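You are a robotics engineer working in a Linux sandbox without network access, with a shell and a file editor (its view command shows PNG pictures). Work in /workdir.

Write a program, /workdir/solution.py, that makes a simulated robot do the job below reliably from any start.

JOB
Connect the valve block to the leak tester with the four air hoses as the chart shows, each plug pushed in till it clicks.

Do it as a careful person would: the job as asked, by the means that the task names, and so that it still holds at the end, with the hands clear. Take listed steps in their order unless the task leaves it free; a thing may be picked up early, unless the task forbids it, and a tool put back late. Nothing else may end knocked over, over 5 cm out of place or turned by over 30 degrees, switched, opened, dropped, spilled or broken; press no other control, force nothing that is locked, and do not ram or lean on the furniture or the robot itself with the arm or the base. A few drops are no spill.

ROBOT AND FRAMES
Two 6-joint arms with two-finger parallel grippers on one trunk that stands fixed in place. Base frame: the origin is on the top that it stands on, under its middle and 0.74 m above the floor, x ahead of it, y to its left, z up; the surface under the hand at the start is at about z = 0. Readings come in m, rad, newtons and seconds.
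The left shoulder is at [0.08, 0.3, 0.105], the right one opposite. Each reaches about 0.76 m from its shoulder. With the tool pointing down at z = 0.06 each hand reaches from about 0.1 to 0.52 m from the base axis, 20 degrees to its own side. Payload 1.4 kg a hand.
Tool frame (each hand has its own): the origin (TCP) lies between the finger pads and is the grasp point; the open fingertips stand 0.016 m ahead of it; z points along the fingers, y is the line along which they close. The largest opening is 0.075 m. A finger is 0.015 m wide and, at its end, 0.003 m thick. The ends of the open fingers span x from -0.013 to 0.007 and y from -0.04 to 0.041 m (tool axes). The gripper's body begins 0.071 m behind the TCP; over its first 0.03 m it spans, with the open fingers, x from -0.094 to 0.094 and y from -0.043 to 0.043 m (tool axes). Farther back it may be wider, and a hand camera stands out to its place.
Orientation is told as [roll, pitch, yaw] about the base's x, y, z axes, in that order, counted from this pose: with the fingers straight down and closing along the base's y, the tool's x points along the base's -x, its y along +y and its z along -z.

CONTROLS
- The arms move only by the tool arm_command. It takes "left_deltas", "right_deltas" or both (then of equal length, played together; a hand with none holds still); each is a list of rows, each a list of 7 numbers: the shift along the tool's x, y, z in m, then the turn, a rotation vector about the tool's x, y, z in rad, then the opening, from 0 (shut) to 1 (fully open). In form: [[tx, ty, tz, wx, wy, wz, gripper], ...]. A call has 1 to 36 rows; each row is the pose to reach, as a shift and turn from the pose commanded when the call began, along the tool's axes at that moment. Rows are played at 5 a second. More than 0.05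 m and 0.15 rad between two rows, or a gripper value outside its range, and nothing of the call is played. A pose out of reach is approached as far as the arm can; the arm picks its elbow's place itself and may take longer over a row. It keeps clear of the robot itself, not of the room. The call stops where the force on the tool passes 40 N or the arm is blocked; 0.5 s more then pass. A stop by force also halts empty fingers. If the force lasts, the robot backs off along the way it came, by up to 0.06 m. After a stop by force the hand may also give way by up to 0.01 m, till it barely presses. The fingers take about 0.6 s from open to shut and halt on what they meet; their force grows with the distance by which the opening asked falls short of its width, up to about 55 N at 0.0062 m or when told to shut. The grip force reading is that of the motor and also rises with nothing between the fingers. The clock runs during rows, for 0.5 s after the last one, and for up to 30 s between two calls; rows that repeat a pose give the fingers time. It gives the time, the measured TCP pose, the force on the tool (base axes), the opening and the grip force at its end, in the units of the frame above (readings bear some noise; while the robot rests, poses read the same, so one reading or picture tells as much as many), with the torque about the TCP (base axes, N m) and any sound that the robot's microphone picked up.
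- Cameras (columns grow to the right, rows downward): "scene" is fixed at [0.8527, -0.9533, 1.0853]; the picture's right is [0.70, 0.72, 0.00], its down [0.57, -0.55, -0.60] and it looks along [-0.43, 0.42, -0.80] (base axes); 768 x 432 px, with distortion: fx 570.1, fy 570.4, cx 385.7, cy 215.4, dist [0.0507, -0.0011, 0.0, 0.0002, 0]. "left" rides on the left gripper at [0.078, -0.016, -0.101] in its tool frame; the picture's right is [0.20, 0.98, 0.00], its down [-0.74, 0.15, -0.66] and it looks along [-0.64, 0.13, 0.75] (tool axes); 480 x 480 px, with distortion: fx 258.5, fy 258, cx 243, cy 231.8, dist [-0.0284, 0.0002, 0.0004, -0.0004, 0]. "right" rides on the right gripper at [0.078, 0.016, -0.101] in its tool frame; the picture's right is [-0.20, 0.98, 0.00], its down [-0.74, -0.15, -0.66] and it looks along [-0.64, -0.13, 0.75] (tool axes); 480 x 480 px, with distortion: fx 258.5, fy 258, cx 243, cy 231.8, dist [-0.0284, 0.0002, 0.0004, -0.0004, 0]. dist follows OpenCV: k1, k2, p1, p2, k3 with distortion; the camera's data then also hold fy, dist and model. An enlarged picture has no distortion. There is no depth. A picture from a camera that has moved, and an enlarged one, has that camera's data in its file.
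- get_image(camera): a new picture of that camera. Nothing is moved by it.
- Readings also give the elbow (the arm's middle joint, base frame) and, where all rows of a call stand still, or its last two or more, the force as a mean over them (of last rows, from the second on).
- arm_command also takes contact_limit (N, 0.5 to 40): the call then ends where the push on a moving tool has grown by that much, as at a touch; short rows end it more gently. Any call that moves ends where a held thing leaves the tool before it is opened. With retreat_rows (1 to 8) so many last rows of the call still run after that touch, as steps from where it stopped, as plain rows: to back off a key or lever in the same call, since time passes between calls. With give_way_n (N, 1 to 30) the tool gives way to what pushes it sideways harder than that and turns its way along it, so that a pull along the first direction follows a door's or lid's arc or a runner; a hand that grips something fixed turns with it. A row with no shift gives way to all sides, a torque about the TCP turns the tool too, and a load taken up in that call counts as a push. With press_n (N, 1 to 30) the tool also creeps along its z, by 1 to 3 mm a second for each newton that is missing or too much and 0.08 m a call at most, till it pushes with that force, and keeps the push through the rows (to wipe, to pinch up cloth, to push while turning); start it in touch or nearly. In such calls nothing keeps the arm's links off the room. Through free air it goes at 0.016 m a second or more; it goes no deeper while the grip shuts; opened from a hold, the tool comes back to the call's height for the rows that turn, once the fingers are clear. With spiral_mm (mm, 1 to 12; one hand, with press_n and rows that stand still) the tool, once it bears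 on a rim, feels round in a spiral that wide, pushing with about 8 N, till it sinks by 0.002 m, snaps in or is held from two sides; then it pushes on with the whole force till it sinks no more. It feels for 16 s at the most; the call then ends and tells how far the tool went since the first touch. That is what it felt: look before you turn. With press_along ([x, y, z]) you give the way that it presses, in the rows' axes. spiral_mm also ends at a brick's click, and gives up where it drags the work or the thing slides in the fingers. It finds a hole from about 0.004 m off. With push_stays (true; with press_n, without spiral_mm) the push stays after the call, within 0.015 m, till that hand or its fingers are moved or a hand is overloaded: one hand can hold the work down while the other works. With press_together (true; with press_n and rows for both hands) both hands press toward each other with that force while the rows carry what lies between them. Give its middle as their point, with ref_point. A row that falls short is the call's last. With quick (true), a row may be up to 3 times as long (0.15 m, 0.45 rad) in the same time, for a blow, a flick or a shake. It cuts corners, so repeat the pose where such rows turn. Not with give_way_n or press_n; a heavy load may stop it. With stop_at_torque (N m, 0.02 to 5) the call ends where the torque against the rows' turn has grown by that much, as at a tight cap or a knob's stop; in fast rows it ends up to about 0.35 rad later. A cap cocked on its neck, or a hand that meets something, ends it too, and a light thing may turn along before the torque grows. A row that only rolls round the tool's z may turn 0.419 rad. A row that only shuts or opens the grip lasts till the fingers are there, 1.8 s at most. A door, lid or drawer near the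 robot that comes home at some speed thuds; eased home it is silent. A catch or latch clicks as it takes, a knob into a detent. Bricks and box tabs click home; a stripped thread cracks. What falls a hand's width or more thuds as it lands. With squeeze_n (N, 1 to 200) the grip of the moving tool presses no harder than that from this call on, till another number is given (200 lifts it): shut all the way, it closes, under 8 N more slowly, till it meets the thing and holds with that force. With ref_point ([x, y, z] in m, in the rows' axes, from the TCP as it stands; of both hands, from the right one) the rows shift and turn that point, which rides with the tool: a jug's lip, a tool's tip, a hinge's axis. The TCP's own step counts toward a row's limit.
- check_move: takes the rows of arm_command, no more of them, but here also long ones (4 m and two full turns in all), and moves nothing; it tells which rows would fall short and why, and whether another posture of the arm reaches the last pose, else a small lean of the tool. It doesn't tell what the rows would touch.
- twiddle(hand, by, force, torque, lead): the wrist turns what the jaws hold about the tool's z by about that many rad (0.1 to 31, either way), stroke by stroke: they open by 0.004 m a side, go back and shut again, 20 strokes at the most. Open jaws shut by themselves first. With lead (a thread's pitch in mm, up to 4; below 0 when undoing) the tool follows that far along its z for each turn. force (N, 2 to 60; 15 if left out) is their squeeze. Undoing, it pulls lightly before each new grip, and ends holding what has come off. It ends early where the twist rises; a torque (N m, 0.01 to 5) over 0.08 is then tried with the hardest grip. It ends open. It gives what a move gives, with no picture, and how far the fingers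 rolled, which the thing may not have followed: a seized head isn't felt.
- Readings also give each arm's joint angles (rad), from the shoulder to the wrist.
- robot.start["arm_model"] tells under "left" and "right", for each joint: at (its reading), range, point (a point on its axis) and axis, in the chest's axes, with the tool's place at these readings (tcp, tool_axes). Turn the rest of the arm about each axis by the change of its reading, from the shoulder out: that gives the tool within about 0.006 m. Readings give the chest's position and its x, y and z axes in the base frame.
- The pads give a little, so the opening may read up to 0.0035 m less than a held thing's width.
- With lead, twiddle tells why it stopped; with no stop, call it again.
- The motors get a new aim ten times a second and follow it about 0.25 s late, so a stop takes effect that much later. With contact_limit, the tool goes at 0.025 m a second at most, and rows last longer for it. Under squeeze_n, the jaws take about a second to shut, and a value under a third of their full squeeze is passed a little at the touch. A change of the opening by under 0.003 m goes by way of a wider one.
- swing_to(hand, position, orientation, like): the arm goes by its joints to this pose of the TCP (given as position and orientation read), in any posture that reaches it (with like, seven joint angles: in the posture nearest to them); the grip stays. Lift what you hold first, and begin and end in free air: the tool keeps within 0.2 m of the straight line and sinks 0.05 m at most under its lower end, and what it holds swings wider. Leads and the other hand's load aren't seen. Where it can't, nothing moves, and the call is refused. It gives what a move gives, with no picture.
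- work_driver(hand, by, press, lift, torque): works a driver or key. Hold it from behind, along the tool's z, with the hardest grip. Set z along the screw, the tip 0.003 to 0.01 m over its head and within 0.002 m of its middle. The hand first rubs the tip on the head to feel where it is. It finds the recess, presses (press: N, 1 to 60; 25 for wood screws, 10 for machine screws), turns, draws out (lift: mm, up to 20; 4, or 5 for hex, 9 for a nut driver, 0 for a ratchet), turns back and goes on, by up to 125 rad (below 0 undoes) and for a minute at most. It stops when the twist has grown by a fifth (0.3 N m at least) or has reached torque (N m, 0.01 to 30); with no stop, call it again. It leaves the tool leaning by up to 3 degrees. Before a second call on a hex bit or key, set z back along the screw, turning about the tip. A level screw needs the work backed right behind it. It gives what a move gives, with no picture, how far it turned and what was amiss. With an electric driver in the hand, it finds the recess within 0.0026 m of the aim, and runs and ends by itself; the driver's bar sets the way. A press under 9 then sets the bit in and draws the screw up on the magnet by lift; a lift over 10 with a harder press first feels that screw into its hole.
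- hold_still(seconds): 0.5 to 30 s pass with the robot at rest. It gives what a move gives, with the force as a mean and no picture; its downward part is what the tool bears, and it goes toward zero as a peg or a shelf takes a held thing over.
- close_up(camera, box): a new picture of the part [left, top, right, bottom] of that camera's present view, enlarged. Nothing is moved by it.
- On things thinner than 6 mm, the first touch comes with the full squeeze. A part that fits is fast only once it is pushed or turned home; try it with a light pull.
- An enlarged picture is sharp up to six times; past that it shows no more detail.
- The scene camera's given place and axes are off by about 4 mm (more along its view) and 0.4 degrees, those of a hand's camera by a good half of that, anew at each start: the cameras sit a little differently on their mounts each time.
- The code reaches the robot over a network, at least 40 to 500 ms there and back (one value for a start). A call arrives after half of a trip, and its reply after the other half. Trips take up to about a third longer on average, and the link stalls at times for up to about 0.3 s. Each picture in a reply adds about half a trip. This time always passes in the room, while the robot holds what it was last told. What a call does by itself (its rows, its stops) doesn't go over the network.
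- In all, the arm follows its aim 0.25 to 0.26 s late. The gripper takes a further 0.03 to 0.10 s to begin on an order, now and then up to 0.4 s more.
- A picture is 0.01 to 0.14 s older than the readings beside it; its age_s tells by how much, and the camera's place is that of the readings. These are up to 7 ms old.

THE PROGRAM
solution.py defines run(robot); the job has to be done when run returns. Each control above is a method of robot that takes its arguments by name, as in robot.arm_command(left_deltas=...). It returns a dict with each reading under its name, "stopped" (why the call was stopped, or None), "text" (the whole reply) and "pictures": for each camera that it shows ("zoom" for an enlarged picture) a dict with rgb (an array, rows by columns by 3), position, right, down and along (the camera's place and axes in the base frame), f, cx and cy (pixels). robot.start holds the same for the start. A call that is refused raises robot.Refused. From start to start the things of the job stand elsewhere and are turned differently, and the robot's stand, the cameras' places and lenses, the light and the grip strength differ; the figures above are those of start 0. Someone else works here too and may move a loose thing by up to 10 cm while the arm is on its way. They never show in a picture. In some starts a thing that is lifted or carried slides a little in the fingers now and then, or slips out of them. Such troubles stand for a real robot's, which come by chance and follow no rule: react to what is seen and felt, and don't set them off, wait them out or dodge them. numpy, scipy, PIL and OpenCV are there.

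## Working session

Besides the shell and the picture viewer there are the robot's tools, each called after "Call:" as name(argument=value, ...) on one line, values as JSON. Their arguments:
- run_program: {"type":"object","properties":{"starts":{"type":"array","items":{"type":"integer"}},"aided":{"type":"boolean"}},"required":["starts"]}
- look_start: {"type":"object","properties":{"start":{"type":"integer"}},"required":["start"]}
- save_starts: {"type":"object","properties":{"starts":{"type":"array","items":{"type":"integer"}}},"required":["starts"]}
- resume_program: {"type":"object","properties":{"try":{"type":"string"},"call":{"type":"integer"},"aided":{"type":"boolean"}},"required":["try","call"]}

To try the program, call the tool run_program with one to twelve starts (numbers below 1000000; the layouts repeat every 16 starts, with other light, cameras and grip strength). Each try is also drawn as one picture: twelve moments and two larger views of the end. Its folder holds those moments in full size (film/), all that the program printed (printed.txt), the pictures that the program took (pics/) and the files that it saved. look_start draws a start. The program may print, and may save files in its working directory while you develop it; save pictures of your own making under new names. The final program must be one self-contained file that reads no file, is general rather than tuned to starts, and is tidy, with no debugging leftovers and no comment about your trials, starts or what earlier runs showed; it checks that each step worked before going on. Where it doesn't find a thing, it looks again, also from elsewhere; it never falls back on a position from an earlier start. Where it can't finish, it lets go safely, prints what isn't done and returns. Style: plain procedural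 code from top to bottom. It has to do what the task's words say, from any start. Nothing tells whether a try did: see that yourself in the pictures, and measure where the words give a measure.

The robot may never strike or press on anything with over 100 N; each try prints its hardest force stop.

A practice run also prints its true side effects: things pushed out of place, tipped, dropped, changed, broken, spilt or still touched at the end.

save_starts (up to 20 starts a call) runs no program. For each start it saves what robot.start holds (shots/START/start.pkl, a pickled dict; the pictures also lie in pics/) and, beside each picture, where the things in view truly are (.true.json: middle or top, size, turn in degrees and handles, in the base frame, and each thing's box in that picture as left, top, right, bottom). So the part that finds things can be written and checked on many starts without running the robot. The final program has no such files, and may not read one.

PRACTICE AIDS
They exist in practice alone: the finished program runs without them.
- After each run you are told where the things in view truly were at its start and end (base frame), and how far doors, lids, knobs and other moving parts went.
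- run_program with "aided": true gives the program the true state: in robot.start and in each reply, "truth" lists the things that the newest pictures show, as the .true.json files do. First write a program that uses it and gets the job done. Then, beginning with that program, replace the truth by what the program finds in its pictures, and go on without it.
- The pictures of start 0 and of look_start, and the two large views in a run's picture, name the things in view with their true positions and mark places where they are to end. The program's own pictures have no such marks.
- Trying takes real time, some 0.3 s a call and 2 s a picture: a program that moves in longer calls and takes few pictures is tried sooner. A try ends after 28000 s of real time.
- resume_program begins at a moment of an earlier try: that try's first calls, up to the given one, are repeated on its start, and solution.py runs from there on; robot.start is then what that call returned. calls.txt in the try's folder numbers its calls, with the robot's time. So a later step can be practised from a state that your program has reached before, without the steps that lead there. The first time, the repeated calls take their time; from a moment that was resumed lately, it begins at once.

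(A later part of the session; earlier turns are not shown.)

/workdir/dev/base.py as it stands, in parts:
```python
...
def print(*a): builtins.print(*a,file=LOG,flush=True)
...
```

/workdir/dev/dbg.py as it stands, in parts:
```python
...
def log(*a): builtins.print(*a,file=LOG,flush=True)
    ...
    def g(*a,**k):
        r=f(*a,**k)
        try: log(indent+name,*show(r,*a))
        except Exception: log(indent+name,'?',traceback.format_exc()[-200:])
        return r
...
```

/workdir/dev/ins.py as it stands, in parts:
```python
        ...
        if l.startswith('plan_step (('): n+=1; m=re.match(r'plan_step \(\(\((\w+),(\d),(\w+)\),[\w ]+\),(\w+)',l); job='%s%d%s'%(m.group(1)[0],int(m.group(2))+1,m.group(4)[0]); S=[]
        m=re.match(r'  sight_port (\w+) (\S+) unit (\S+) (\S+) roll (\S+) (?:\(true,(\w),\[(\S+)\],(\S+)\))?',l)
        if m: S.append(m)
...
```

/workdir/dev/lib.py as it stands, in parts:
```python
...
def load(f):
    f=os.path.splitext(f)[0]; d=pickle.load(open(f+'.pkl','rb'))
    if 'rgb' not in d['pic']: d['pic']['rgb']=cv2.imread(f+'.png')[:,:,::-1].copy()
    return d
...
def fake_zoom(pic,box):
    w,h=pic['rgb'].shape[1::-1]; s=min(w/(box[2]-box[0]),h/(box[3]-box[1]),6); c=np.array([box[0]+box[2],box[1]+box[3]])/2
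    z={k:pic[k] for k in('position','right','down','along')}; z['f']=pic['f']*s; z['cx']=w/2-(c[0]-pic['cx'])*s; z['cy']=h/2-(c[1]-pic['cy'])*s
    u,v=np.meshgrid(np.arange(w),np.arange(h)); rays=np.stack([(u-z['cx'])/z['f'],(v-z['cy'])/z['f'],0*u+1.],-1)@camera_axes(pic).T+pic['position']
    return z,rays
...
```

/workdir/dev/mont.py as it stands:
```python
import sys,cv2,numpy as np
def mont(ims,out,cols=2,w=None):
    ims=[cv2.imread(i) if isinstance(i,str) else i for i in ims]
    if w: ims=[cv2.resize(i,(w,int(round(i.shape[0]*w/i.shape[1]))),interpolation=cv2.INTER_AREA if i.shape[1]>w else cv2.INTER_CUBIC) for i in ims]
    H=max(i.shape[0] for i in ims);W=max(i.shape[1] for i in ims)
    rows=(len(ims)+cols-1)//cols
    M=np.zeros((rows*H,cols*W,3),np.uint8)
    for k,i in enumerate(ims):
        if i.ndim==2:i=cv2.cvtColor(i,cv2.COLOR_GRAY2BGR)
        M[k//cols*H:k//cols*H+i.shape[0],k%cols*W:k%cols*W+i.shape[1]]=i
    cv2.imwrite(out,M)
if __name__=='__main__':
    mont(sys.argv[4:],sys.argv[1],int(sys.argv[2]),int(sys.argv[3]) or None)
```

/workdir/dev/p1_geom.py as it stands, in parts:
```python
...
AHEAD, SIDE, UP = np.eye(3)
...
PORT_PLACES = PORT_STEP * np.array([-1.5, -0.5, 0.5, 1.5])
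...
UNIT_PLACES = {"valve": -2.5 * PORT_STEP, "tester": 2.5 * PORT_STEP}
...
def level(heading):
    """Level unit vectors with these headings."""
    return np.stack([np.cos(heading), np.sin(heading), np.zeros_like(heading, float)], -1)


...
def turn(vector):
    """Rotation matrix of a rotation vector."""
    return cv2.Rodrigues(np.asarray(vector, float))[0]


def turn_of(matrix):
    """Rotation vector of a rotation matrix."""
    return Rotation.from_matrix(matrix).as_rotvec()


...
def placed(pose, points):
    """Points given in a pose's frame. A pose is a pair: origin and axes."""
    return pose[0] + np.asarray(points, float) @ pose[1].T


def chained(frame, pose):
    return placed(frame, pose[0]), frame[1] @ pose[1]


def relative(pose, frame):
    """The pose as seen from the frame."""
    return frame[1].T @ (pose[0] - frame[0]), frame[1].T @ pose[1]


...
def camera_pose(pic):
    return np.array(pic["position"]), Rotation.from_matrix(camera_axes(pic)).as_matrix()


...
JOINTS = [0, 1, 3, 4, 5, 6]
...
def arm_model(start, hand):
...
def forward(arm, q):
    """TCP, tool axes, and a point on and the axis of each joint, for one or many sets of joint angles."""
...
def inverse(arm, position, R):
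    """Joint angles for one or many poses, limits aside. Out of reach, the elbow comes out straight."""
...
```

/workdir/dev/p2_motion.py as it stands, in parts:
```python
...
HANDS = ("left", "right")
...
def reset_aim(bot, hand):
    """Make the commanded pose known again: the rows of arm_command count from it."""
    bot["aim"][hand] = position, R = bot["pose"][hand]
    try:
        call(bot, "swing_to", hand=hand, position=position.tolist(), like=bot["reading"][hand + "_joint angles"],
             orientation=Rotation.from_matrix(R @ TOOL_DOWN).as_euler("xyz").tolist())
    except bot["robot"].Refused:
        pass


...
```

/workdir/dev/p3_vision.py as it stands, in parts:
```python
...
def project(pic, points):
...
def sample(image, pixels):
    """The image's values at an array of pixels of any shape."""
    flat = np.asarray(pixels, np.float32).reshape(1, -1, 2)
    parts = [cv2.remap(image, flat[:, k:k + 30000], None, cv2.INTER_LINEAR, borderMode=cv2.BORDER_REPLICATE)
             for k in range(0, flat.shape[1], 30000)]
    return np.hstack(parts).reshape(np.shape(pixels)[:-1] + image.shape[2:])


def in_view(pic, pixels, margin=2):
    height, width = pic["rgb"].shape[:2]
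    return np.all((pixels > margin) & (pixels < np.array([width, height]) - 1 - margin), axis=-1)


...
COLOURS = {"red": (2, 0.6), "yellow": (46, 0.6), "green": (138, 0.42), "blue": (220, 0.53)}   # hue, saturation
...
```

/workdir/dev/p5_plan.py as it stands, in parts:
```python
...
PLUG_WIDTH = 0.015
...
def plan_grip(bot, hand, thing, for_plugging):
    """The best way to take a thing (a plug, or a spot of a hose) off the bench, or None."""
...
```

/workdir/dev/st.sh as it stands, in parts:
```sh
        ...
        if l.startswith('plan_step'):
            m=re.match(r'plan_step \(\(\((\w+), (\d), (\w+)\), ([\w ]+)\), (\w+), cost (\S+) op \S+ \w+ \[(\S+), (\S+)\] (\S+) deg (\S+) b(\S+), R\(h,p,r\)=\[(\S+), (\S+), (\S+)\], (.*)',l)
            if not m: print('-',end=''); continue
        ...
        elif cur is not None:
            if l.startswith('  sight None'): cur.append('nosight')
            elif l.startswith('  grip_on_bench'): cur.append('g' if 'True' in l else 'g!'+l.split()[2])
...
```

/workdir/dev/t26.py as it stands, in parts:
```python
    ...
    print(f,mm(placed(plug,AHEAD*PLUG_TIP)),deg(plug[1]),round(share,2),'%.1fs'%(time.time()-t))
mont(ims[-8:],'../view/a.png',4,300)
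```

```bash
cd /workdir/dev; python3 - <<'E'
import re
for run in ('014_start32','014_start33','014_start34','014_start35'):
    L=[l.rstrip().replace("'","").replace(', ',',') for l in open('/workdir/runs/%s/log.txt'%run)]
    for i,l in enumerate(L):
        if l.startswith(' line_up True'):
            res=next(x for x in L[i:] if x.startswith(' push_home'))
            n=next(x for x in L[i:] if 'nudge miss' in x).split()
            c=[x.split() for x in L[i:i+8] if 'arm_c' in x]
            p=[eval(x[6]) for x in c[:2]]
            if 'False' in res or run=='014_start34': print(run[-2:],c[0][4],res.split()[1][0],'miss',n[2],'dq',n[5],'trail',n[7],'F',c[0][8],'bear d',[round(b-a,1) for a,b in zip(*p)])
E
```

```text
32 r F miss [1.6,-0.1,-3.4] dq [-4,-6,20,-9,-3,-6] trail [-7,-31,21,-11,-7,-13] F [2.8,0.5,0.3] bear d [-3.2, 0.4, 0.7]
32 l F miss [1.1,1.1,-1.7] dq [6,-33,68,-49,2,12] trail [10,-28,-3,-4,12,8] F [4.3,-3.6,0.2] bear d [-2.8, -1.7, -2.8]
33 l F miss [0.9,-1.7,1.9] dq [8,-17,23,-17,6,11] trail [7,-34,12,-21,10,8] F [4.4,-3.5,0.5] bear d [-2.9, 0.9, -1.6]
33 l F miss [1.4,0.2,-0.8] dq [9,-21,39,-23,3,8] trail [9,-44,22,-27,15,15] F [4.4,-4.9,-0.3] bear d [-3.0, 0.4, -2.7]
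33 r F miss [0.7,-0.2,-0.0] dq [-11,-12,21,1,-7,-16] trail [-8,-26,8,17,-6,-8] F [4.7,-0.8,-0.1] bear d [-2.2, -0.4, -1.3]
33 r F miss [0.9,1.4,0.3] dq [-6,-30,38,-17,-4,-8] trail [-11,-33,17,-7,-7,-21] F [4.2,-2.3,0.2] bear d [-2.9, -0.8, -4.7]
33 r F miss [1.7,1.0,0.7] dq [-5,-25,27,-11,-4,-7] trail [-9,-28,11,-1,-8,-16] F [4.1,-0.9,-0.4] bear d [-3.4, -1.3, -1.6]
33 r F miss [1.3,-1.5,0.2] dq [-7,-11,17,0,-1,-15] trail [-5,-33,17,-11,9,-12] F [3.6,-0.6,0.5] bear d [-3.1, 0.7, -0.4]
33 r F miss [1.7,0.6,0.2] dq [-2,-24,27,-12,2,-5] trail [-9,-27,11,-1,8,-16] F [3.4,-0.6,0.4] bear d [-3.3, -0.1, -1.5]
33 r F miss [1.7,-1.9,-0.4] dq [-9,-19,23,-10,0,-12] trail [-6,-34,20,-11,14,-12] F [3.9,-2.1,0.4] bear d [-3.1, 0.7, -0.3]
33 r F miss [1.0,-0.6,-1.0] dq [0,-20,30,-14,1,-3] trail [5,-24,11,11,16,-14] F [4.5,-1.0,-0.3] bear d [-2.1, -0.7, -0.4]
33 r F miss [1.3,-1.0,-1.4] dq [-5,-25,35,-19,-3,-4] trail [-7,-20,12,15,-11,-16] F [4.2,0.3,0.6] bear d [-1.6, 0.4, -0.2]
33 r F miss [1.4,-0.4,-1.3] dq [0,-25,35,-23,2,-5] trail [6,-18,5,18,12,-15] F [4.2,1.0,0.8] bear d [-2.0, -0.7, 0.1]
34 l T miss [0.8,1.6,3.6] dq [6,-33,42,-16,9,8] trail [8,-29,15,-19,11,7] F [5.5,-3.2,-0.3] bear d [-8.8, -1.6, -1.5]
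34 r T miss [1.3,-0.8,-0.5] dq [-6,-25,38,-17,0,-1] trail [-7,-25,12,-10,15,-8] F [4.1,-0.1,-0.3] bear d [-10.4, 1.4, 0.9]
34 r T miss [-0.1,0.3,0.6] dq [-7,-27,35,-8,-5,-10] trail [-9,-22,8,-9,-5,-12] F [3.7,0.6,0.3] bear d [-8.1, 0.1, -0.8]
34 r T miss [-0.1,0.1,0.1] dq [1,-24,32,-7,1,1] trail [-9,-27,14,-13,14,-16] F [3.4,0.1,0.3] bear d [-8.9, 0.9, 0.4]
34 r T miss [1.2,0.8,-0.7] dq [-2,-28,45,-21,0,-6] trail [-6,-34,17,-16,-11,-10] F [3.8,-0.5,-0.2] bear d [-9.6, 0.3, 1.2]
34 l F miss [2.5,-2.5,-0.7] dq [10,-15,24,-23,15,13] trail [15,-46,25,-24,5,13] F [4.2,-3.2,-0.1] bear d [-6.7, 2.4, -7.4]
34 l F miss [0.8,-1.6,-0.2] dq [8,-11,19,-10,2,15] trail [12,-46,21,-9,0,8] F [5.4,-3.9,-0.4] bear d [-4.9, 1.0, -7.7]
34 l F miss [1.2,1.1,4.5] dq [6,-27,33,-15,7,7] trail [15,-35,15,-6,-2,13] F [5.9,-4.6,0.8] bear d [-2.4, -1.5, -9.5]
34 r T miss [3.0,-0.6,2.5] dq [4,-33,24,-10,6,0] trail [7,-28,42,-23,-3,22] F [3.8,-0.4,0.0] bear d [-6.5, -0.6, -1.7]
35 l F miss [0.9,-0.0,-1.8] dq [9,-16,31,-23,10,9] trail [9,-37,14,-16,12,12] F [4.4,-4.4,0.0] bear d [-2.9, -1.1, -2.1]
35 l F miss [1.2,-1.6,1.8] dq [11,-9,5,2,4,2] trail [8,-43,25,-15,14,17] F [5.5,-3.1,0.4] bear d [-3.2, -0.6, -3.3]
35 l F miss [1.2,-0.5,-0.2] dq [11,-18,29,-12,7,11] trail [7,-36,14,-8,7,13] F [4.9,-2.9,0.3] bear d [-2.9, -1.1, -2.5]
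```

```bash
cd /workdir/dev; cat > tr.py <<'E'
import sys,glob,pickle,re,numpy as np
run=sys.argv[1]; y=float(sys.argv[2])/1000; last=None
step={}; n=0
for l in open('../runs/%s/log.txt'%run):
    if l.startswith('plan_step (('): n+=1
    m=re.match(r'\s+#(\d+) pic (\S+)',l)
    if m: step[m.group(2)]=(n,m.group(1))
for f in sorted(glob.glob('../runs/%s/[0-9]*.pkl'%run)):
    d=pickle.load(open(f,'rb')); nm=f.split('/')[-1][:-4]
    for t in d['truth'] or []:
        c=np.array(t['centre'])
        if t['name'].endswith('plug') and abs(c[1]-y)<0.004 and c[0]<0.336 and c[2]>0.04:
            if last is None or abs(c[0]-last)>0.0015: print(nm,step.get(nm),t['name'][0],c,d['read']['clock']); last=c[0]
E
python3 tr.py 014_start33 -162; echo; python3 tr.py 014_start34 -116; grep -h '^!!' ../runs/014_start3*/log.txt | grep -v "^!!  \['stops so far: ., the hardest at 40 N'\]" | cut -c1-250 | sort | uniq -c
```

```text
038_l (1, '80') b [ 0.334 -0.162  0.046] 131.7
039_l (1, '82') b [ 0.331 -0.162  0.046] 133.9
040_l (1, '84') b [ 0.329 -0.162  0.046] 136.2
041_l (1, '86') b [ 0.325 -0.162  0.045] 138.5
230_s (11, '511') b [ 0.329 -0.162  0.045] 848.1

019_l (1, '40') y [ 0.332 -0.116  0.045] 53.2
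021_l (1, '44') y [ 0.329 -0.116  0.045] 55.6
022_l (1, '46') y [ 0.325 -0.116  0.045] 56.9
129_s (10, '300') y [ 0.327 -0.115  0.045] 396.2
      1 !!  ['heard: pop']
      1 !!  ['heard: snap', 'stops so far: 2, the hardest at 40 N']
      1 !!  ['stops so far: 1, the hardest at 40 N', 'stopped in row 5 (left hand): the force on the tool passed its limit at 40 N (the readings are from after the stop); the commanded pose is now the measured one']
      1 !!  ['stops so far: 2, the hardest at 40 N', 'stopped in row 3 (left hand): the force on the tool passed its limit at 40 N (the readings are from after the stop); the commanded pose is now the measured one']
```

```bash
cd /workdir/dev; cat > top.py <<'E'
from lib import *
import re
run=sys.argv[1]; which=[int(a) for a in sys.argv[2:]]
S=[]; pics=[]
for l in open('../runs/%s/log.txt'%run):
    m=re.match(r'\s+#(\d+) pic (\S+_sz?) ',l)
    if m: pics.append(m.group(2))
    if l.startswith('plan_step (('): S.append((pics[-3:],l))
    if l.startswith('final'): S.append((pics[-3:],''))
ims=[]
X,Y=np.meshgrid(np.arange(0.27,0.72,0.0018),np.arange(-0.78,0.25,0.0018),indexing='ij'); G=np.stack([X,Y,0*X+0.005],-1)
for n,(names,l) in enumerate(S,1):
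    if which and n not in which: continue
    im=None
    for nm in names:
        d=load('../runs/%s/%s'%(run,nm)); p=dict(d['pic']); p['position']=p['position']+d['shift']; uv=project(p,G); v=sample(p['rgb'],uv); m=in_view(p,uv)
        if im is None: im=v
        im[m]=v[m]
    im=(255*(im[:,:,::-1]/np.percentile(im,97)).clip(0,1)**0.8).astype(np.uint8).copy()
    px=lambda x,y:(int((y/1000+0.78)/0.0018),int((x/1000-0.27)/0.0018))
    m=re.search(r"\(\('(\w+)', (\d), '(\w+)'\), '([\w ]+)'\), '(\w+)'.*?\[(\S+), (\S+)\] ",l)
    if m:
        a=px(float(m.group(6)),float(m.group(7))); cv2.circle(im,a,10,(255,0,255),1)
        t=re.search(r'-> \[(\S+), (\S+),',l)
        if t: cv2.arrowedLine(im,a,px(float(t.group(1)),float(t.group(2))),(255,0,255),1,tipLength=0.05)
        cv2.putText(im,'%d %s%d %s %s %s'%(n,m.group(1)[0],int(m.group(2))+1,m.group(3),m.group(4),m.group(5)),(4,244),0,0.5,(255,255,255),1)
    ims.append(im)
while len(ims)%3: ims.append(0*ims[0])
cv2.imwrite('../view/a.png',np.vstack([np.hstack(ims[k:k+3]) for k in range(0,len(ims),3)]))
E
python3 top.py 014_start32 1 2 4 5 6 7 8 9 10 11 13 15
```

```text
(no output)
```

View /workdir/view/a.png

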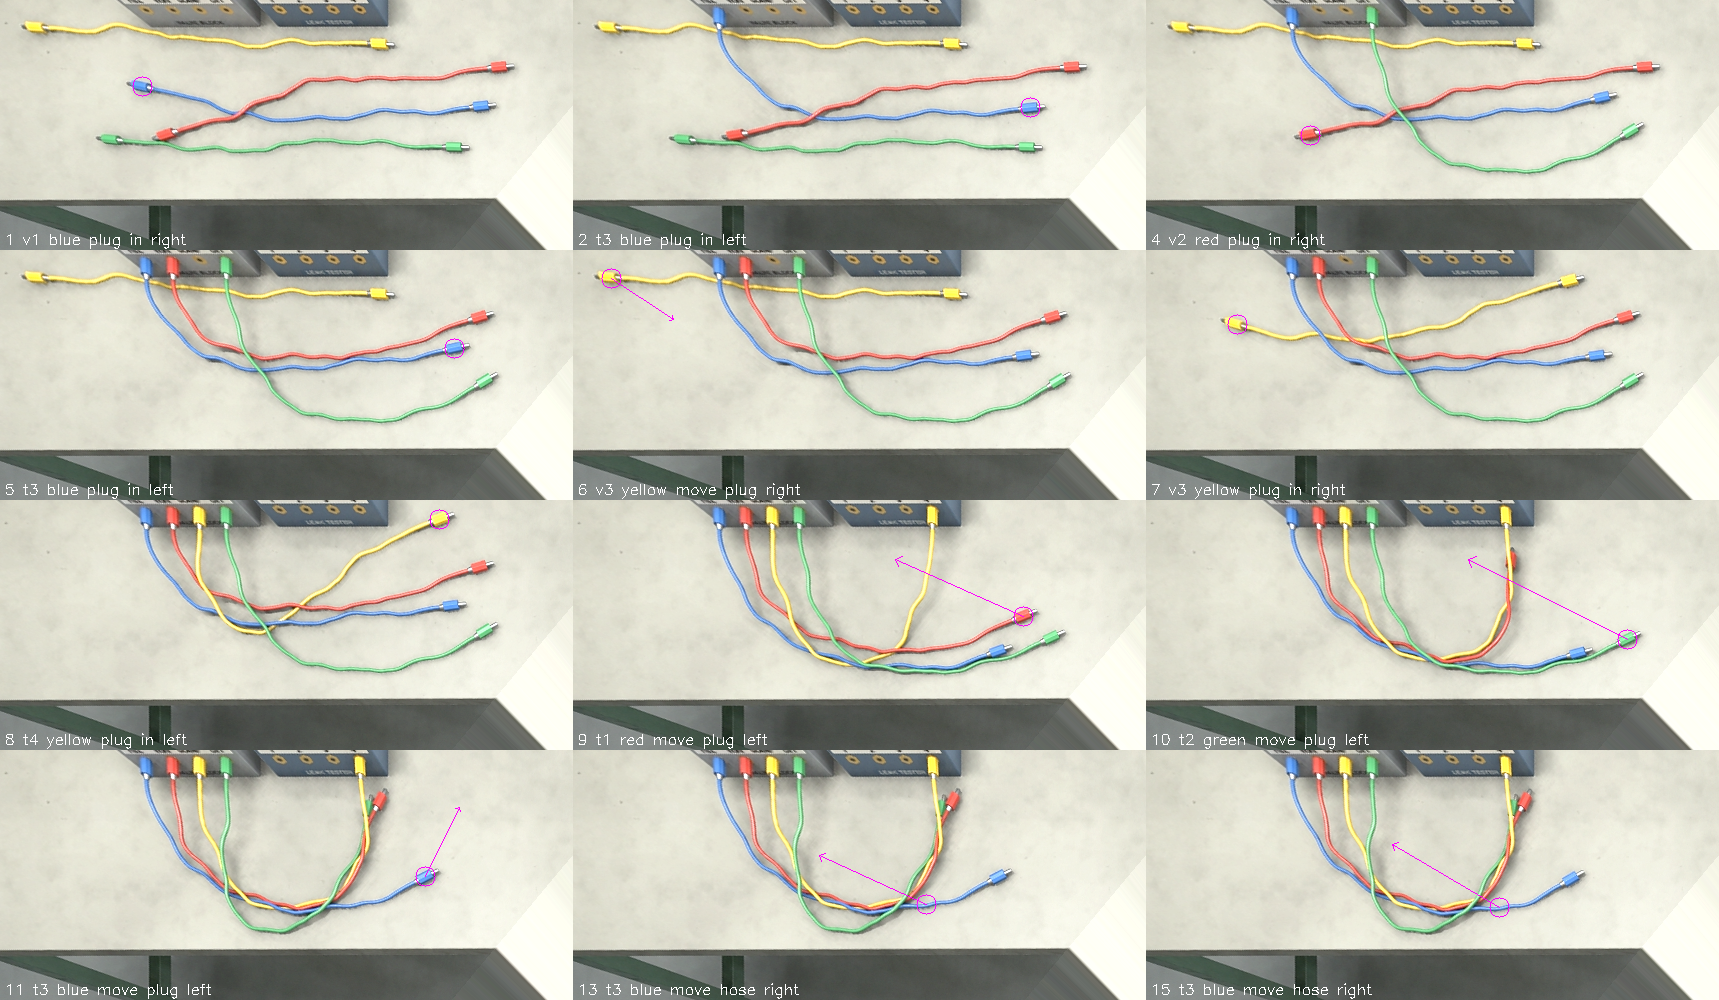

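```bash
cd /workdir/dev; cat > t29.py <<'E'
from lib import *
s=pickle.load(open('../shots/0/start.pkl','rb'))
bot={'arm':{h:arm_model(s,h) for h in HANDS},'row':(np.array([0.315,-0.3,0.045]),np.eye(3)),'done':{},'chart':None,'map':{c:np.zeros((10,10),np.float32) for c in COLOURS}}
ys=np.arange(-0.24,0.17,0.03)
for hand,hds in (('right',(110,135,160)),('left',(110,135))):
  for hd in hds:
    print(hand,hd,' '.join('%4d'%round(100*y) for y in ys))
    for x in np.arange(0.31,0.56,0.03):
        r=[plan_grip(bot,hand,{'centre':np.array([x,y,0.0075]),'heading':np.radians(hd),'width':PLUG_WIDTH,'colour':'red'},True) for y in ys]
        print('   x=%.2f'%x,' '.join('%4.1f'%g['cost'] if g else '   -' for g in r))
E
python3 t29.py
```

```text
right 110  -24  -21  -18  -15  -12   -9   -6   -3    0    3    6    9   12   15
   x=0.31    -    -    -    -    -    -    -    -  0.9  0.7  0.5  0.8  1.2  1.5
   x=0.34  2.0  2.1  2.1  2.2    -    -    -    -  0.9  0.5  0.7  1.1  1.4    -
   x=0.37  0.0  0.0  0.0  0.3  0.9  1.3    -    -  1.4  1.2  1.2  1.6    -    -
   x=0.40  0.0  0.0  0.0  0.0  0.7  1.2  2.3    -    -  2.1  2.3    -    -    -
   x=0.43  0.0  0.0  0.0  0.0  0.5  1.3    -    -    -    -    -    -    -    -
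   x=0.46  0.0  0.0  0.0  0.1  0.4  1.5    -    -    -    -    -    -    -    -
   x=0.49  0.0  0.0  0.1  0.3  0.6  1.9    -    -    -    -    -    -    -    -
   x=0.52  0.1  0.1  0.2  0.6  1.2    -    -    -    -    -    -    -    -    -
   x=0.55  0.2  0.2  0.4  1.0    -    -    -    -    -    -    -    -    -    -
right 135  -24  -21  -18  -15  -12   -9   -6   -3    0    3    6    9   12   15
   x=0.31    -    -    -    -    -    -    -  1.0  0.3  0.1  0.2  0.4  0.6  0.9
   x=0.34  0.7  0.8  0.9  1.3  1.5    -    -    -  0.9  0.5  0.5  0.8  1.2    -
   x=0.37  0.0  0.0  0.0  0.4  1.0  1.5    -    -  2.4  1.4  1.3  1.8    -    -
   x=0.40  0.0  0.0  0.0  0.1  0.7  1.4    -    -    -  2.9  2.8    -    -    -
   x=0.43  0.0  0.0  0.1  0.2  0.5  1.5    -    -    -    -    -    -    -    -
   x=0.46  0.0  0.0  0.1  0.4  0.6  1.6    -    -    -    -    -    -    -    -
   x=0.49  0.1  0.1  0.2  0.6  1.0  2.2    -    -    -    -    -    -    -    -
   x=0.52  0.2  0.2  0.4  0.9  2.1    -    -    -    -    -    -    -    -    -
   x=0.55  0.8  0.6  0.6  1.2    -    -    -    -    -    -    -    -    -    -
right 160  -24  -21  -18  -15  -12   -9   -6   -3    0    3    6    9   12   15
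   x=0.31    -    -    -    -    -    -    -  1.0  0.5  0.5  0.6  0.9  1.3  1.9
   x=0.34  0.3  0.3  0.5  1.1  1.6    -    -    -  1.4  1.3  1.4  1.8  2.9    -
   x=0.37  0.0  0.0  0.1  0.3  1.0  1.6    -    -    -  2.7  2.5    -    -    -
   x=0.40  0.0  0.0  0.1  0.2  0.9  1.7    -    -    -    -    -    -    -    -
   x=0.43  0.0  0.1  0.2  0.5  0.8  1.9    -    -    -    -    -    -    -    -
   x=0.46  0.1  0.1  0.4  0.8  1.3  2.4    -    -    -    -    -    -    -    -
   x=0.49  0.3  0.2  0.5  1.1  2.3    -    -    -    -    -    -    -    -    -
   x=0.52  1.0  0.8  0.8  1.5    -    -    -    -    -    -    -    -    -    -
   x=0.55  2.0  1.8  1.6  2.4    -    -    -    -    -    -    -    -    -    -
left 110  -24  -21  -18  -15  -12   -9   -6   -3    0    3    6    9   12   15
   x=0.31    -    -    -    -    -    -    -  2.4  0.6  0.2  0.0  0.0  0.0  0.0
   x=0.34    -    -    -    -    -    -    -    -  0.3  0.0  0.0  0.0  0.0  0.0
   x=0.37    -    -    -    -    -    -    -  1.5  0.3  0.1  0.0  0.0  0.0  0.0
   x=0.40    -    -    -    -    -    -  2.4  0.9  0.5  0.2  0.1  0.0  0.0  0.0
   x=0.43    -    -    -    -    -    -    -  1.4  0.8  0.4  0.2  0.1  0.1  0.0
   x=0.46    -    -    -    -    -    -    -  2.4  1.2  0.8  0.4  0.2  0.1  0.1
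   x=0.49    -    -    -    -    -    -    -    -  2.0  1.1  0.8  0.5  0.2  0.2
   x=0.52    -    -    -    -    -    -    -    -    -  2.0  1.3  0.9  0.6  0.4
   x=0.55    -    -    -    -    -    -    -    -    -    -    -  1.4  1.0  0.8
left 135  -24  -21  -18  -15  -12   -9   -6   -3    0    3    6    9   12   15
   x=0.31    -    -    -    -    -    -    -  0.5  0.1  0.0  0.0  0.0  0.0  0.0
   x=0.34    -    -    -    -    -    -  1.5  1.1  0.5  0.1  0.0  0.0  0.0  0.0
   x=0.37    -    -    -    -    -    -    -  1.8  1.2  0.5  0.1  0.0  0.0  0.0
   x=0.40    -    -    -    -    -    -    -    -  1.7  1.0  0.4  0.1  0.0  0.0
   x=0.43    -    -    -    -    -    -    -    -    -  1.5  0.9  0.4  0.2  0.1
   x=0.46    -    -    -    -    -    -    -    -    -    -  1.4  0.8  0.5  0.3
   x=0.49    -    -    -    -    -    -    -    -    -    -    -  1.4  0.9  0.6
   x=0.52    -    -    -    -    -    -    -    -    -    -    -    -  1.7  1.1
   x=0.55    -    -    -    -    -    -    -    -    -    -    -    -    -  2.2
```

```bash
cd /workdir/dev; python3 top.py 014_start34 1 2 5 6 7 8 9 11 13 14 15; cp ../view/a.png ../view/b.png; python3 top.py 014_start35 1 2 3 6 7 8 9 11 12; python3 - <<'E'
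import cv2,numpy as np
a=cv2.imread('/workdir/view/b.png'); b=cv2.imread('/workdir/view/a.png'); cv2.imwrite('/workdir/view/a.png',cv2.resize(np.vstack([a,b]),None,fx=0.8,fy=0.8,interpolation=cv2.INTER_AREA))
E
```

```text
(no output)
```

View /workdir/view/a.png

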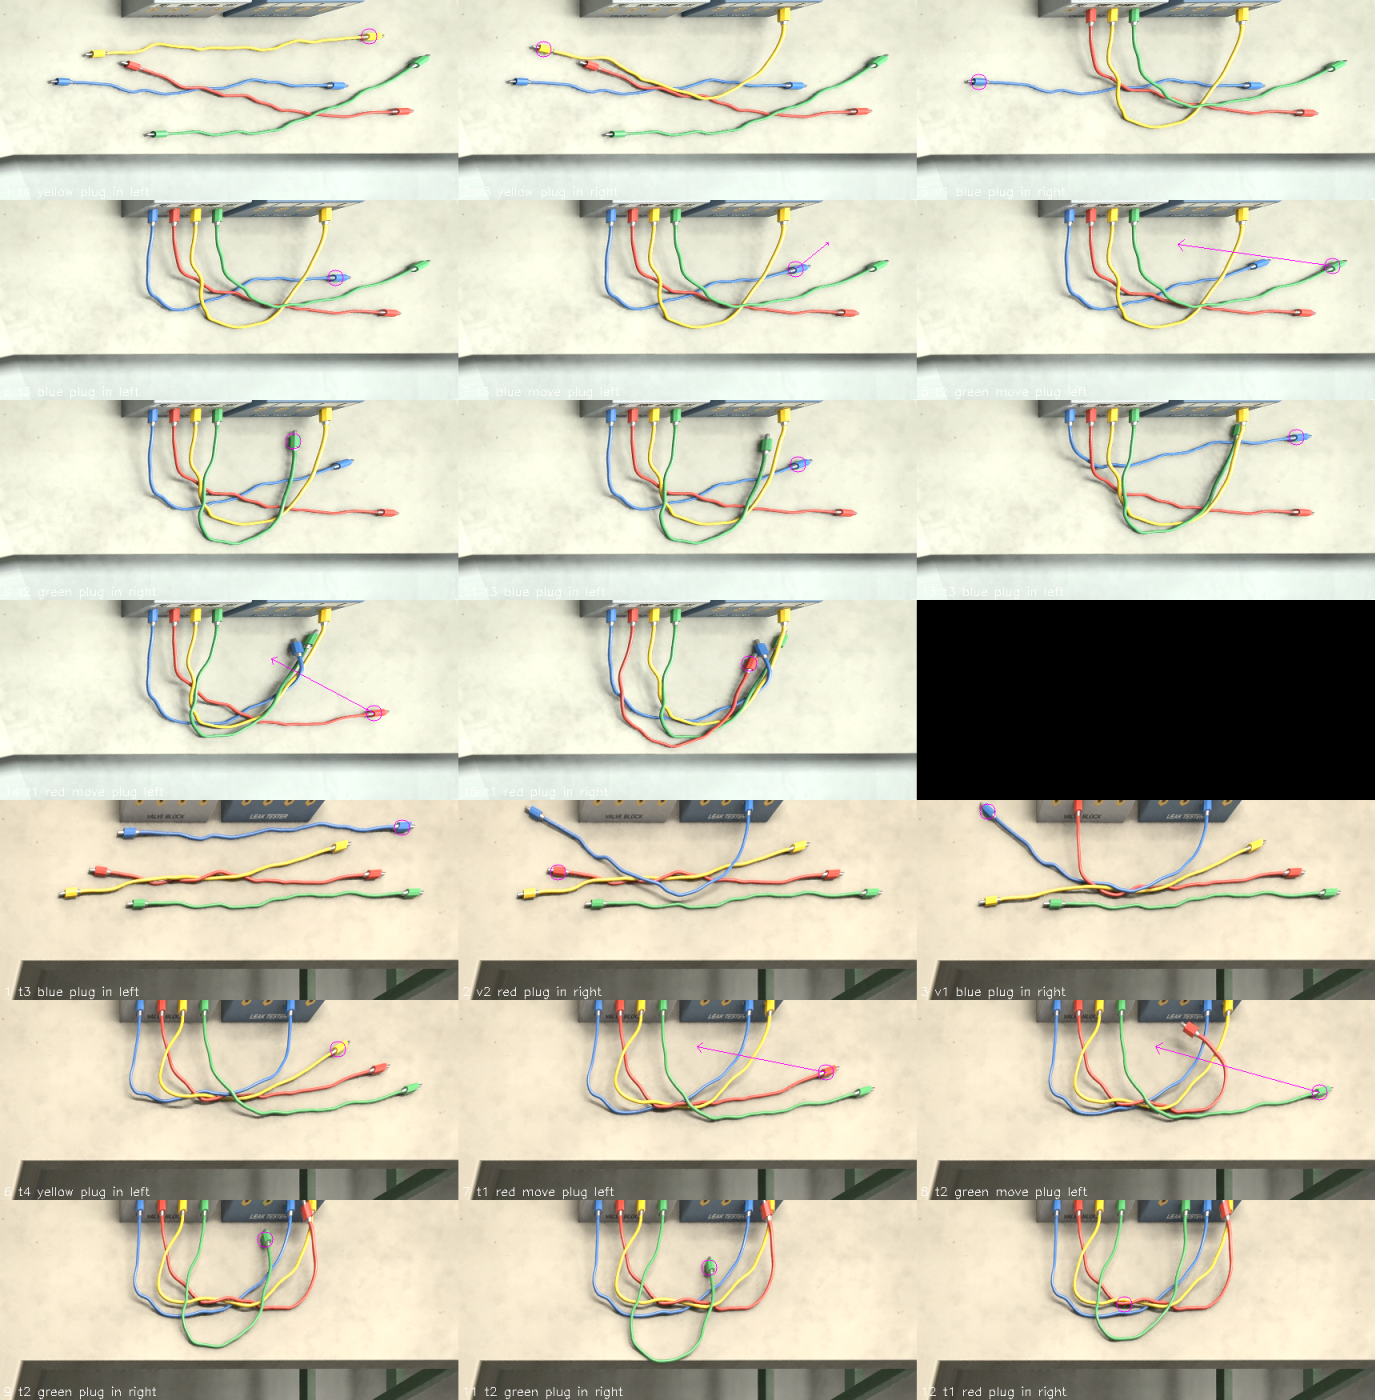

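```bash
cd /workdir/dev; for n in 2 5 11 13 14; do ./step.sh 014_start32 $n 1 | cut -c1-150 | grep -v '^    #.*swing' | tail -n +1 | awk 'NR<=14'; done 2>&1 | grep -v 'arm_c' ; ./step.sh 014_start34 7 2 | grep -B7 -A6 'stopped' | cut -c1-190 | head -30
```

```text
plan_step (((tester,2,blue),plug in),left,cost 0.32 op 0.033,blue [464.4,42.6] 96 deg 0.94 b0.00,R(h,p,r)=[91.0,3.0,10.0],-> roll -37)
  027_l sight blue [468.2,16.5] 99 deg 0.93 b0.00 (true,b,[465.0,43.0,8.0],90)
  028_l sight blue [477.1,9.3] 99 deg 0.93 b0.00 (true,b,[480.0,37.0,8.0],92)
 take False
 put_back None
do_step False t=102 real=209 call=61
plan_step (((tester,2,blue),plug in),left,cost 0.30 op 0.033,blue [446.9,38.1] 101 deg 0.95 b0.00,R(h,p,r)=[96.0,3.0,10.0],-> roll -37)
  083_l sight blue [446.6,15.9] 105 deg 0.93 b0.00 (true,b,[447.0,39.0,8.0],90)
  084_l sight blue [443.4,14.6] 105 deg 0.93 b0.00 (true,b,[448.0,38.0,8.0],90)
  085_l sight blue [445.3,14.4] 105 deg 0.93 b0.00 (true,b,[449.0,38.0,8.0],90)
  grip_on_bench True 0.0141 dz [2.7,-7.0,5.9] F [5.4,-4.4,5.1]
 take True
    find_held_plug [5.9,-1.9,11.0] [-3.9,17.2,-0.2] share 0.43
  086_lz gripped_plug None
plan_step (((tester,2,blue),move plug),left,cost 0.56 op 0.031,blue [498.5,-14.4] 115 deg 0.97 b0.00,R(h,p,r)=[116.0,-20.0,10.0],-> [374.1,47.9,21.1] 
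  157_l sight blue [510.3,-51.3] 119 deg 0.86 b0.00 (true,b,[498.0,-14.0,8.0],90)
 take False
 put_back None
do_step False t=531 real=1081 call=354
plan_step (((tester,2,blue),move hose),right,cost 0.51 op 0.022,blue [548.6,-143.8] 100 deg 0.97 b0.14,R(h,p,r)=[101.0,15.0,10.0],-> [460.3,-335.5,20.
  165_r sight blue [546.6,-144.2] 108 deg 0.97 b0.14 (true,b,[498.0,-14.0,8.0],90)
  166_r sight blue [547.6,-143.8] 100 deg 0.97 b0.14 (true,b,[498.0,-14.0,8.0],90)
  167_r sight blue [547.6,-143.8] 96 deg 0.97 b0.14 (true,b,[498.0,-14.0,8.0],90)
  grip_on_bench False 0.0018 dz [0.6,0.4,0.3] F [1.0,-0.6,5.8]
 take False
 put_back None
plan_step (((tester,2,blue),move plug),left,cost 0.58 op 0.031,blue [506.0,-13.8] 115 deg 0.97 b0.00,R(h,p,r)=[116.0,-25.0,5.0],-> [430.7,-188.0,28.6]
  171_l sight blue [515.8,-52.3] 119 deg 0.84 b0.00 (true,b,[505.0,-14.0,8.0],90)
  172_l sight blue [528.8,-65.8] 122 deg 0.78 b0.00 (true,b,[505.0,-14.0,8.0],90)
 take False
 put_back None
do_step False t=596 real=1188 call=387
    #245 t=308.8 (2s) arm_c l n=2 [429.8,-49.9,25.7] F [-2.8,3.1,-0.6] op 0.0308
      nudge miss [-2.5,0.6,-14.6] [1.3,1.1,-0.2] dq [4,43,-56,27,1,-3] trail [8,0,-8,15,-3,-9] q [0.8,1.15,0.44,1.39,1.56,-0.52]
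    #246 t=310.2 (2s) arm_c l n=4 [436.1,-52.3,17.5] F [4.9,-4.8,2.5] op 0.0308
      nudge miss [3.8,-1.8,5.2] [-0.8,-0.5,0.0] dq [-7,-82,193,-157,-6,-3] trail [-4,-44,46,-27,-9,-6] q [0.79,1.07,0.63,1.23,1.56,-0.52]
    #247 t=311.2 (2s) arm_c l n=1 [437.8,-55.5,23.4] F [3.1,-3.4,1.1] op 0.0141
  grip_on_bench True 0.0141 dz [5.5,-5.0,5.1] F [3.1,-3.4,1.1]
 take True
    #248 t=312.7 (4s) arm_c l n=5 [438.6,-56.6,39.8] F [-2.4,2.4,-0.3] op 0.0141 [stops so far: 1,the hardest at 40 N,stopped in row 5 (left hand): the force on the tool 
!!  [stops so far: 1,the hardest at 40 N,stopped in row 5 (left hand): the force on the tool passed its limit at 40 N (the readings are from after the stop); the commande
    #249 t=313.5 (2s) swing l n=0 [434.9,-53.7,24.8] F [3.7,-4.2,0.5] op 0.0141 
      nudge miss [-2.9,1.8,-48.6] [1.9,1.7,0.2] dq [2,111,-224,158,4,6] trail [-2,-24,-12,-3,-3,-2] q [0.79,1.17,0.4,1.38,1.56,-0.52]
    #250 t=314.5 (2s) arm_c l n=1 [438.1,-55.3,30.3] F [-1.3,1.8,-0.9] op 0.0269 
 lay_down None
    #251 t=315.6 (1s) arm_c l n=5 [429.8,-48.3,23.7] F [-1.3,1.6,0.2] op 0.0269 [stops so far: 2,the hardest at 40 N,stopped in row 3 (left hand): the force on the tool p
!!  [stops so far: 2,the hardest at 40 N,stopped in row 3 (left hand): the force on the tool passed its limit at 40 N (the readings are from after the stop); the commande
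    #252 t=316.4 (1s) swing l n=0 [430.0,-48.7,22.6] F [0.2,-1.6,2.0] op 0.0269 
      nudge miss [-8.1,6.6,-57.7] [2.2,2.0,-0.1] dq [3,8,14,29,3,1] trail [-1,5,-15,12,-1,-1] q [0.79,1.16,0.44,1.39,1.56,-0.52]
    #253 t=320.9 (4s) arm_c l n=16 [198.5,300.4,191.1] F [-0.1,-1.4,1.9] op 0.0269 
    travel True
do_step True t=321 real=648 call=253
```

```bash
cd /workdir/dev; cat > cal0.py <<'E'
from lib import *
import re
D_=[]
for run in sys.argv[1:]:
    pic=None; lastF=0; job=None; nb=0
    for l in open('../runs/%s/log.txt'%run):
        l=l.replace("'","")
        m=re.match(r'\s+#(\d+) pic (\S+)',l)
        if m: pic=m.group(2)
        if l.startswith('plan_step (('): job=re.match(r'plan_step \(\(\((\w+), (\d), (\w+)\), ([\w ]+)\)',l).groups()
        if l.startswith(('  sight_port True','  sight ')) and not l.startswith('  sight None'):
            d=pickle.load(open('../runs/%s/%s.pkl'%(run,pic),'rb')); h='right' if pic.endswith('r') else 'left'
            e=dict(run=run,pic=pic,hand=h,cam=camera_pose(d['pic']),mount=d['mount'][h],q=np.array(d['read'][h+'_joint angles'])[JOINTS],job=job)
            if l.startswith('  sight_port'):
                v=[json.loads(x) for x in re.findall(r'\[[^\]]*\]',l)[:3]]
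                if v[0][0]<4: continue
                e.update(kind='label',seen=(np.array(v[1])/1000,turn(np.radians(v[2]))),true=np.array([0.315,-0.3+UNIT_PLACES[job[0]],0.045]))
            else:
                m=re.match(r'  sight \w+ (\[[^\]]*\]) (\S+) deg (\S+) b(\S+) \(true, (\w), (\[[^\]]*\])',l)
                if not m or m.group(4)!='0.00' or m.group(5)!=job[2][0]: continue
                hd=np.radians(float(m.group(2)))
                e.update(kind='plug',seen=np.r_[np.array(json.loads(m.group(1)))/1000,0.0075],true=np.array(json.loads(m.group(6)))/1000-level(hd)*0.004)
                if np.linalg.norm(e['seen']-e['true'])>0.07: continue
            D_.append(e)
pickle.dump(D_,open('cal.pkl','wb')); print(len(D_))
E
python3 cal0.py 013_start32 014_start3{2,3,4,5}; cat > cal1.py <<'E'
from lib import *
from scipy.optimize import least_squares
Dt=pickle.load(open('cal.pkl','rb')); s=pickle.load(open('../shots/0/start.pkl','rb')); arms={h:arm_model(s,h) for h in HANDS}
keys=sorted({(e['run'][-2:],e['hand']) for e in Dt})
def torque(arm,q):
    tcp,R,P,A=forward(arm,q)
    masses=[(2,(P[1]+P[2])/2,1.0),(3,(P[2]+P[3])/2,1.0),(4,P[4],0.4),(6,tcp-R[:,2]*0.1,0.9)]
    return np.array([sum(np.cross(c-P[j],-UP*m*9.8)@A[j] for k,c,m in masses if j<k) for j in range(6)])
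for e in Dt:
    arm=arms[e['hand']]; e['tool']=chained(e['cam'],e['mount']); e['qq']=inverse(arm,*e['tool']); e['tau']=torque(arm,e['qq']); e['k']=keys.index((e['run'][-2:],e['hand']))
def res(e,dq):
    true=forward(arms[e['hand']],e['qq']+dq)[:2]
    if e['kind']=='label':
        P=chained(true,relative(e['seen'],e['tool'])); piv=np.array([0,PORT_PLACES[int(e['job'][1])],0])
        return np.r_[(placed(P,piv)-e['true']-piv)*1000,np.degrees(turn_of(P[1]))*3]
    cam=chained(true,relative(e['cam'],e['tool']))[0]; p=placed(true,(e['seen']-e['tool'][0])@e['tool'][1]); r=p-cam
    return (cam+r*(0.0075-cam[2])/r[2]-e['true'])[:2]*1000
def dq(x,e,mode):
    d=x[8+6*e['k']:14+6*e['k']].copy()
    if mode>=1: d[1:5]+=x[:4]*e['tau'][1:5]
    if mode>=2: d[1:5]+=x[4:8]*np.tanh(e['tau'][1:5]/0.2)
    return d
if __name__=='__main__':
  E=Dt[::2]
  for mode in (0,1,2):
    f=lambda x:np.concatenate([res(e,dq(x,e,mode)) for e in E]+[x[8:]/0.03*3,x[:8]*10])
    r=least_squares(f,np.zeros(8+6*len(keys)),loss='soft_l1',f_scale=3,max_nfev=8); x=r.x
    L=np.array([res(e,dq(x,e,mode)) for e in Dt if e['kind']=='label']); P=np.array([res(e,dq(x,e,mode)) for e in Dt if e['kind']=='plug'])
    print(mode,'label rms',np.sqrt((L**2).mean(0)).round(1),'plug',np.sqrt((P**2).mean(0)).round(1),'c',(x[:8]*1000).round(1))
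    for k,key in enumerate(keys): print('  ',key,(x[8+6*k:14+6*k]*1000).round())
  print('raw',np.sqrt((np.array([res(e,0) for e in Dt if e['kind']=='label'])**2).mean(0)).round(1),np.sqrt((np.array([res(e,0) for e in Dt if e['kind']=='plug'])**2).mean(0)).round(1))
E
time python3 cal1.py
```

```text
308
0 label rms [1.1 1.8 0.8 1.6 2.7 1.2] plug [3.5 5. ] c [0. 0. 0. 0. 0. 0. 0. 0.]
   ('32', 'left') [-22.  18.  -2.  36.  12. -56.]
   ('32', 'right') [-16.  -1.  11. -32. -19.  50.]
   ('33', 'left') [ 25.  -4.   9. -28.  39. -26.]
   ('33', 'right') [-22.  -9.  16.  -9. -52.  22.]
   ('34', 'left') [-17.  41. -33.  37.  19. -39.]
   ('34', 'right') [ -1.  12. -15.  24.  -9.  -8.]
   ('35', 'left') [-14.  28. -22.  42.   7. -76.]
   ('35', 'right') [ 19.  16. -25.  35.  43. 108.]
1 label rms [1.1 3.1 2.7 3.9 4.1 7.2] plug [4.4 5.3] c [ 0.8  1.6  8.5  9.4 -0.   0.   0.   0. ]
   ('32', 'left') [-18.  10.   7.   3.   9.  -3.]
   ('32', 'right') [ 1. -4. -7. -9. -6.  6.]
   ('33', 'left') [ 11.  -8. -11. -10.   0.  -5.]
   ('33', 'right') [ -3.  -9.   2.   1. -23.  18.]
   ('34', 'left') [-24.  13.   6.   1.  12. -11.]
   ('34', 'right') [ 3. -8. -4.  6. -2. -1.]
   ('35', 'left') [-11.   7.   6.   2.  11. -10.]
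   ('35', 'right') [ 2. -9. -3.  6.  2.  7.]
2 label rms [1.  2.7 2.8 3.5 4.  7.3] plug [4.3 4.8] c [ 1.3  2.4  4.1  4.6 -6.9 -2.4  7.  10.4]
   ('32', 'left') [-19.   9.   6.   3.   9.  -3.]
   ('32', 'right') [-1. -3. -7. -9. -4.  5.]
   ('33', 'left') [ 11.  -8. -12. -11.  -1.  -5.]
   ('33', 'right') [ -4.  -8.   3.   2. -22.  17.]
   ('34', 'left') [-23.  12.   5.  -0.  12. -11.]
   ('34', 'right') [ 3. -7. -3.  6. -2. -1.]
   ('35', 'left') [-11.   7.   6.   2.  10.  -9.]
   ('35', 'right') [ 2. -8. -1.  7.  2.  7.]
raw [4.5 8.4 9.  7.6 5.2 7.6] [ 5.5 12.5]
real	1m3.482s
user	1m4.725s
sys	0m0.164s
```

```bash
cd /workdir/dev; cat > cal2.py <<'E'
from cal1 import *
for e in Dt:
    e['r']=res(e,np.zeros(6)); e['J']=np.array([(res(e,np.eye(6)[j]*0.01)-e['r'])/0.01 for j in range(6)]).T
def rows(e,mode):
    A=np.zeros((len(e['r']),8+6*len(keys))); A[:,8+6*e['k']:14+6*e['k']]=e['J']
    if mode>=1: A[:,:4]=e['J'][:,1:5]*e['tau'][1:5]
    if mode>=2: A[:,4:8]=e['J'][:,1:5]*np.tanh(e['tau'][1:5]/0.2)
    return A
def solve(E,mode):
    A=np.vstack([rows(e,mode) for e in E]); b=-np.concatenate([e['r'] for e in E]); w=np.ones(len(b))
    for _ in range(5):
        x=np.linalg.solve((A.T*w)@A+np.diag([100]*8+[(3/0.02)**2]*6*len(keys)),(A.T*w)@b); w=1/np.sqrt(1+((A@x-b)/3)**2)
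    return x
def rms(E,x,mode,kind): 
    R=np.array([e['r']+rows(e,mode)@x for e in E if e['kind']==kind]); return np.sqrt((R**2).mean(0)).round(1)
print('tau mean',np.mean([e['tau'] for e in Dt],0).round(2),np.std([e['tau'] for e in Dt],0).round(2))
for mode in (0,1,2):
    x=solve(Dt,mode); print(mode,rms(Dt,x,mode,'label'),rms(Dt,x,mode,'plug'),(x[:8]*1000).round(1))
    if mode==1:
        for k,key in enumerate(keys): print('  ',key,(x[8+6*k:14+6*k]*1000).round())
    # predict from the first label sighting
    y=x.copy(); y[8:]=0
    for k in range(len(keys)):
        e=next(e for e in Dt if e['k']==k and e['kind']=='label'); r=e['r']+rows(e,mode)[:,:8]@x[:8]
        y[8+6*k:14+6*k]=np.linalg.solve(e['J'].T@e['J']+np.eye(6)*(2/0.025)**2,-e['J'].T@r)
    for h in HANDS:
        E=[e for e in Dt if e['hand']==h]; print('   one look',h,rms(E,y,mode,'label'),rms(E,y,mode,'plug'),'raw',rms(E,0*y,mode,'plug'),'flex only',rms(E,np.r_[x[:8],0*x[8:]],mode,'plug'))
E
time python3 cal2.py
```

```text
tau mean [ 0.    8.66  4.46  0.08 -0.03 -0.03] [0.   1.65 0.37 0.33 0.32 0.11]
0 [1.2 1.9 0.9 1.4 2.4 0.9] [3.4 5. ] [0. 0. 0. 0. 0. 0. 0. 0.]
   one look left [2.  0.8 1.2 2.5 2.4 3. ] [6.5 7.8] raw [ 6.7 17.8] flex only [ 6.7 17.8]
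   one look right [1.5 2.  0.5 1.8 2.1 1.4] [3.9 4.6] raw [4.3 4.1] flex only [4.3 4.1]
1 [0.9 1.4 0.8 1.1 2.2 1.1] [3.3 3.8] [-0.5 -2.7 32.9 24.9  0.   0.   0.   0. ]
   ('32', 'left') [-26.  29.  -6.  44.   2. -71.]
   ('32', 'right') [-14.   0.  20. -24. -16.  48.]
   ('33', 'left') [ 24.  -5.  30. -46.  31. -23.]
   ('33', 'right') [-20.  -4.  24.  -1. -50.  21.]
   ('34', 'left') [-20.  53. -32.  34.   3. -39.]
   ('34', 'right') [-1. 15. -5. 28. -8. -9.]
   ('35', 'left') [-15.  37. -18.  40.  -4. -71.]
   ('35', 'right') [ 15.  19. -14.  39.  41.  88.]
   one look left [2.7 1.3 1.1 1.4 1.8 3. ] [6.8 5.2] raw [ 6.7 17.8] flex only [ 6.7 22.7]
   one look right [1.9 1.6 0.5 1.4 2.  1.4] [2.6 3.8] raw [4.3 4.1] flex only [8.1 3.9]
2 [0.9 1.5 0.9 1.1 1.9 1.1] [3.1 3.7] [ -3.    5.2  36.9 -10.9  41.9 -39.1  -4.2  12.4]
   one look left [2.8 1.6 1.7 1.2 1.6 2.9] [6.5 5.5] raw [ 6.7 17.8] flex only [ 6. 19.]
   one look right [2.2 1.6 0.7 1.4 1.7 1.3] [2.7 3.9] raw [4.3 4.1] flex only [5.  4.2]
real	0m2.231s
user	0m2.334s
sys	0m0.165s
```

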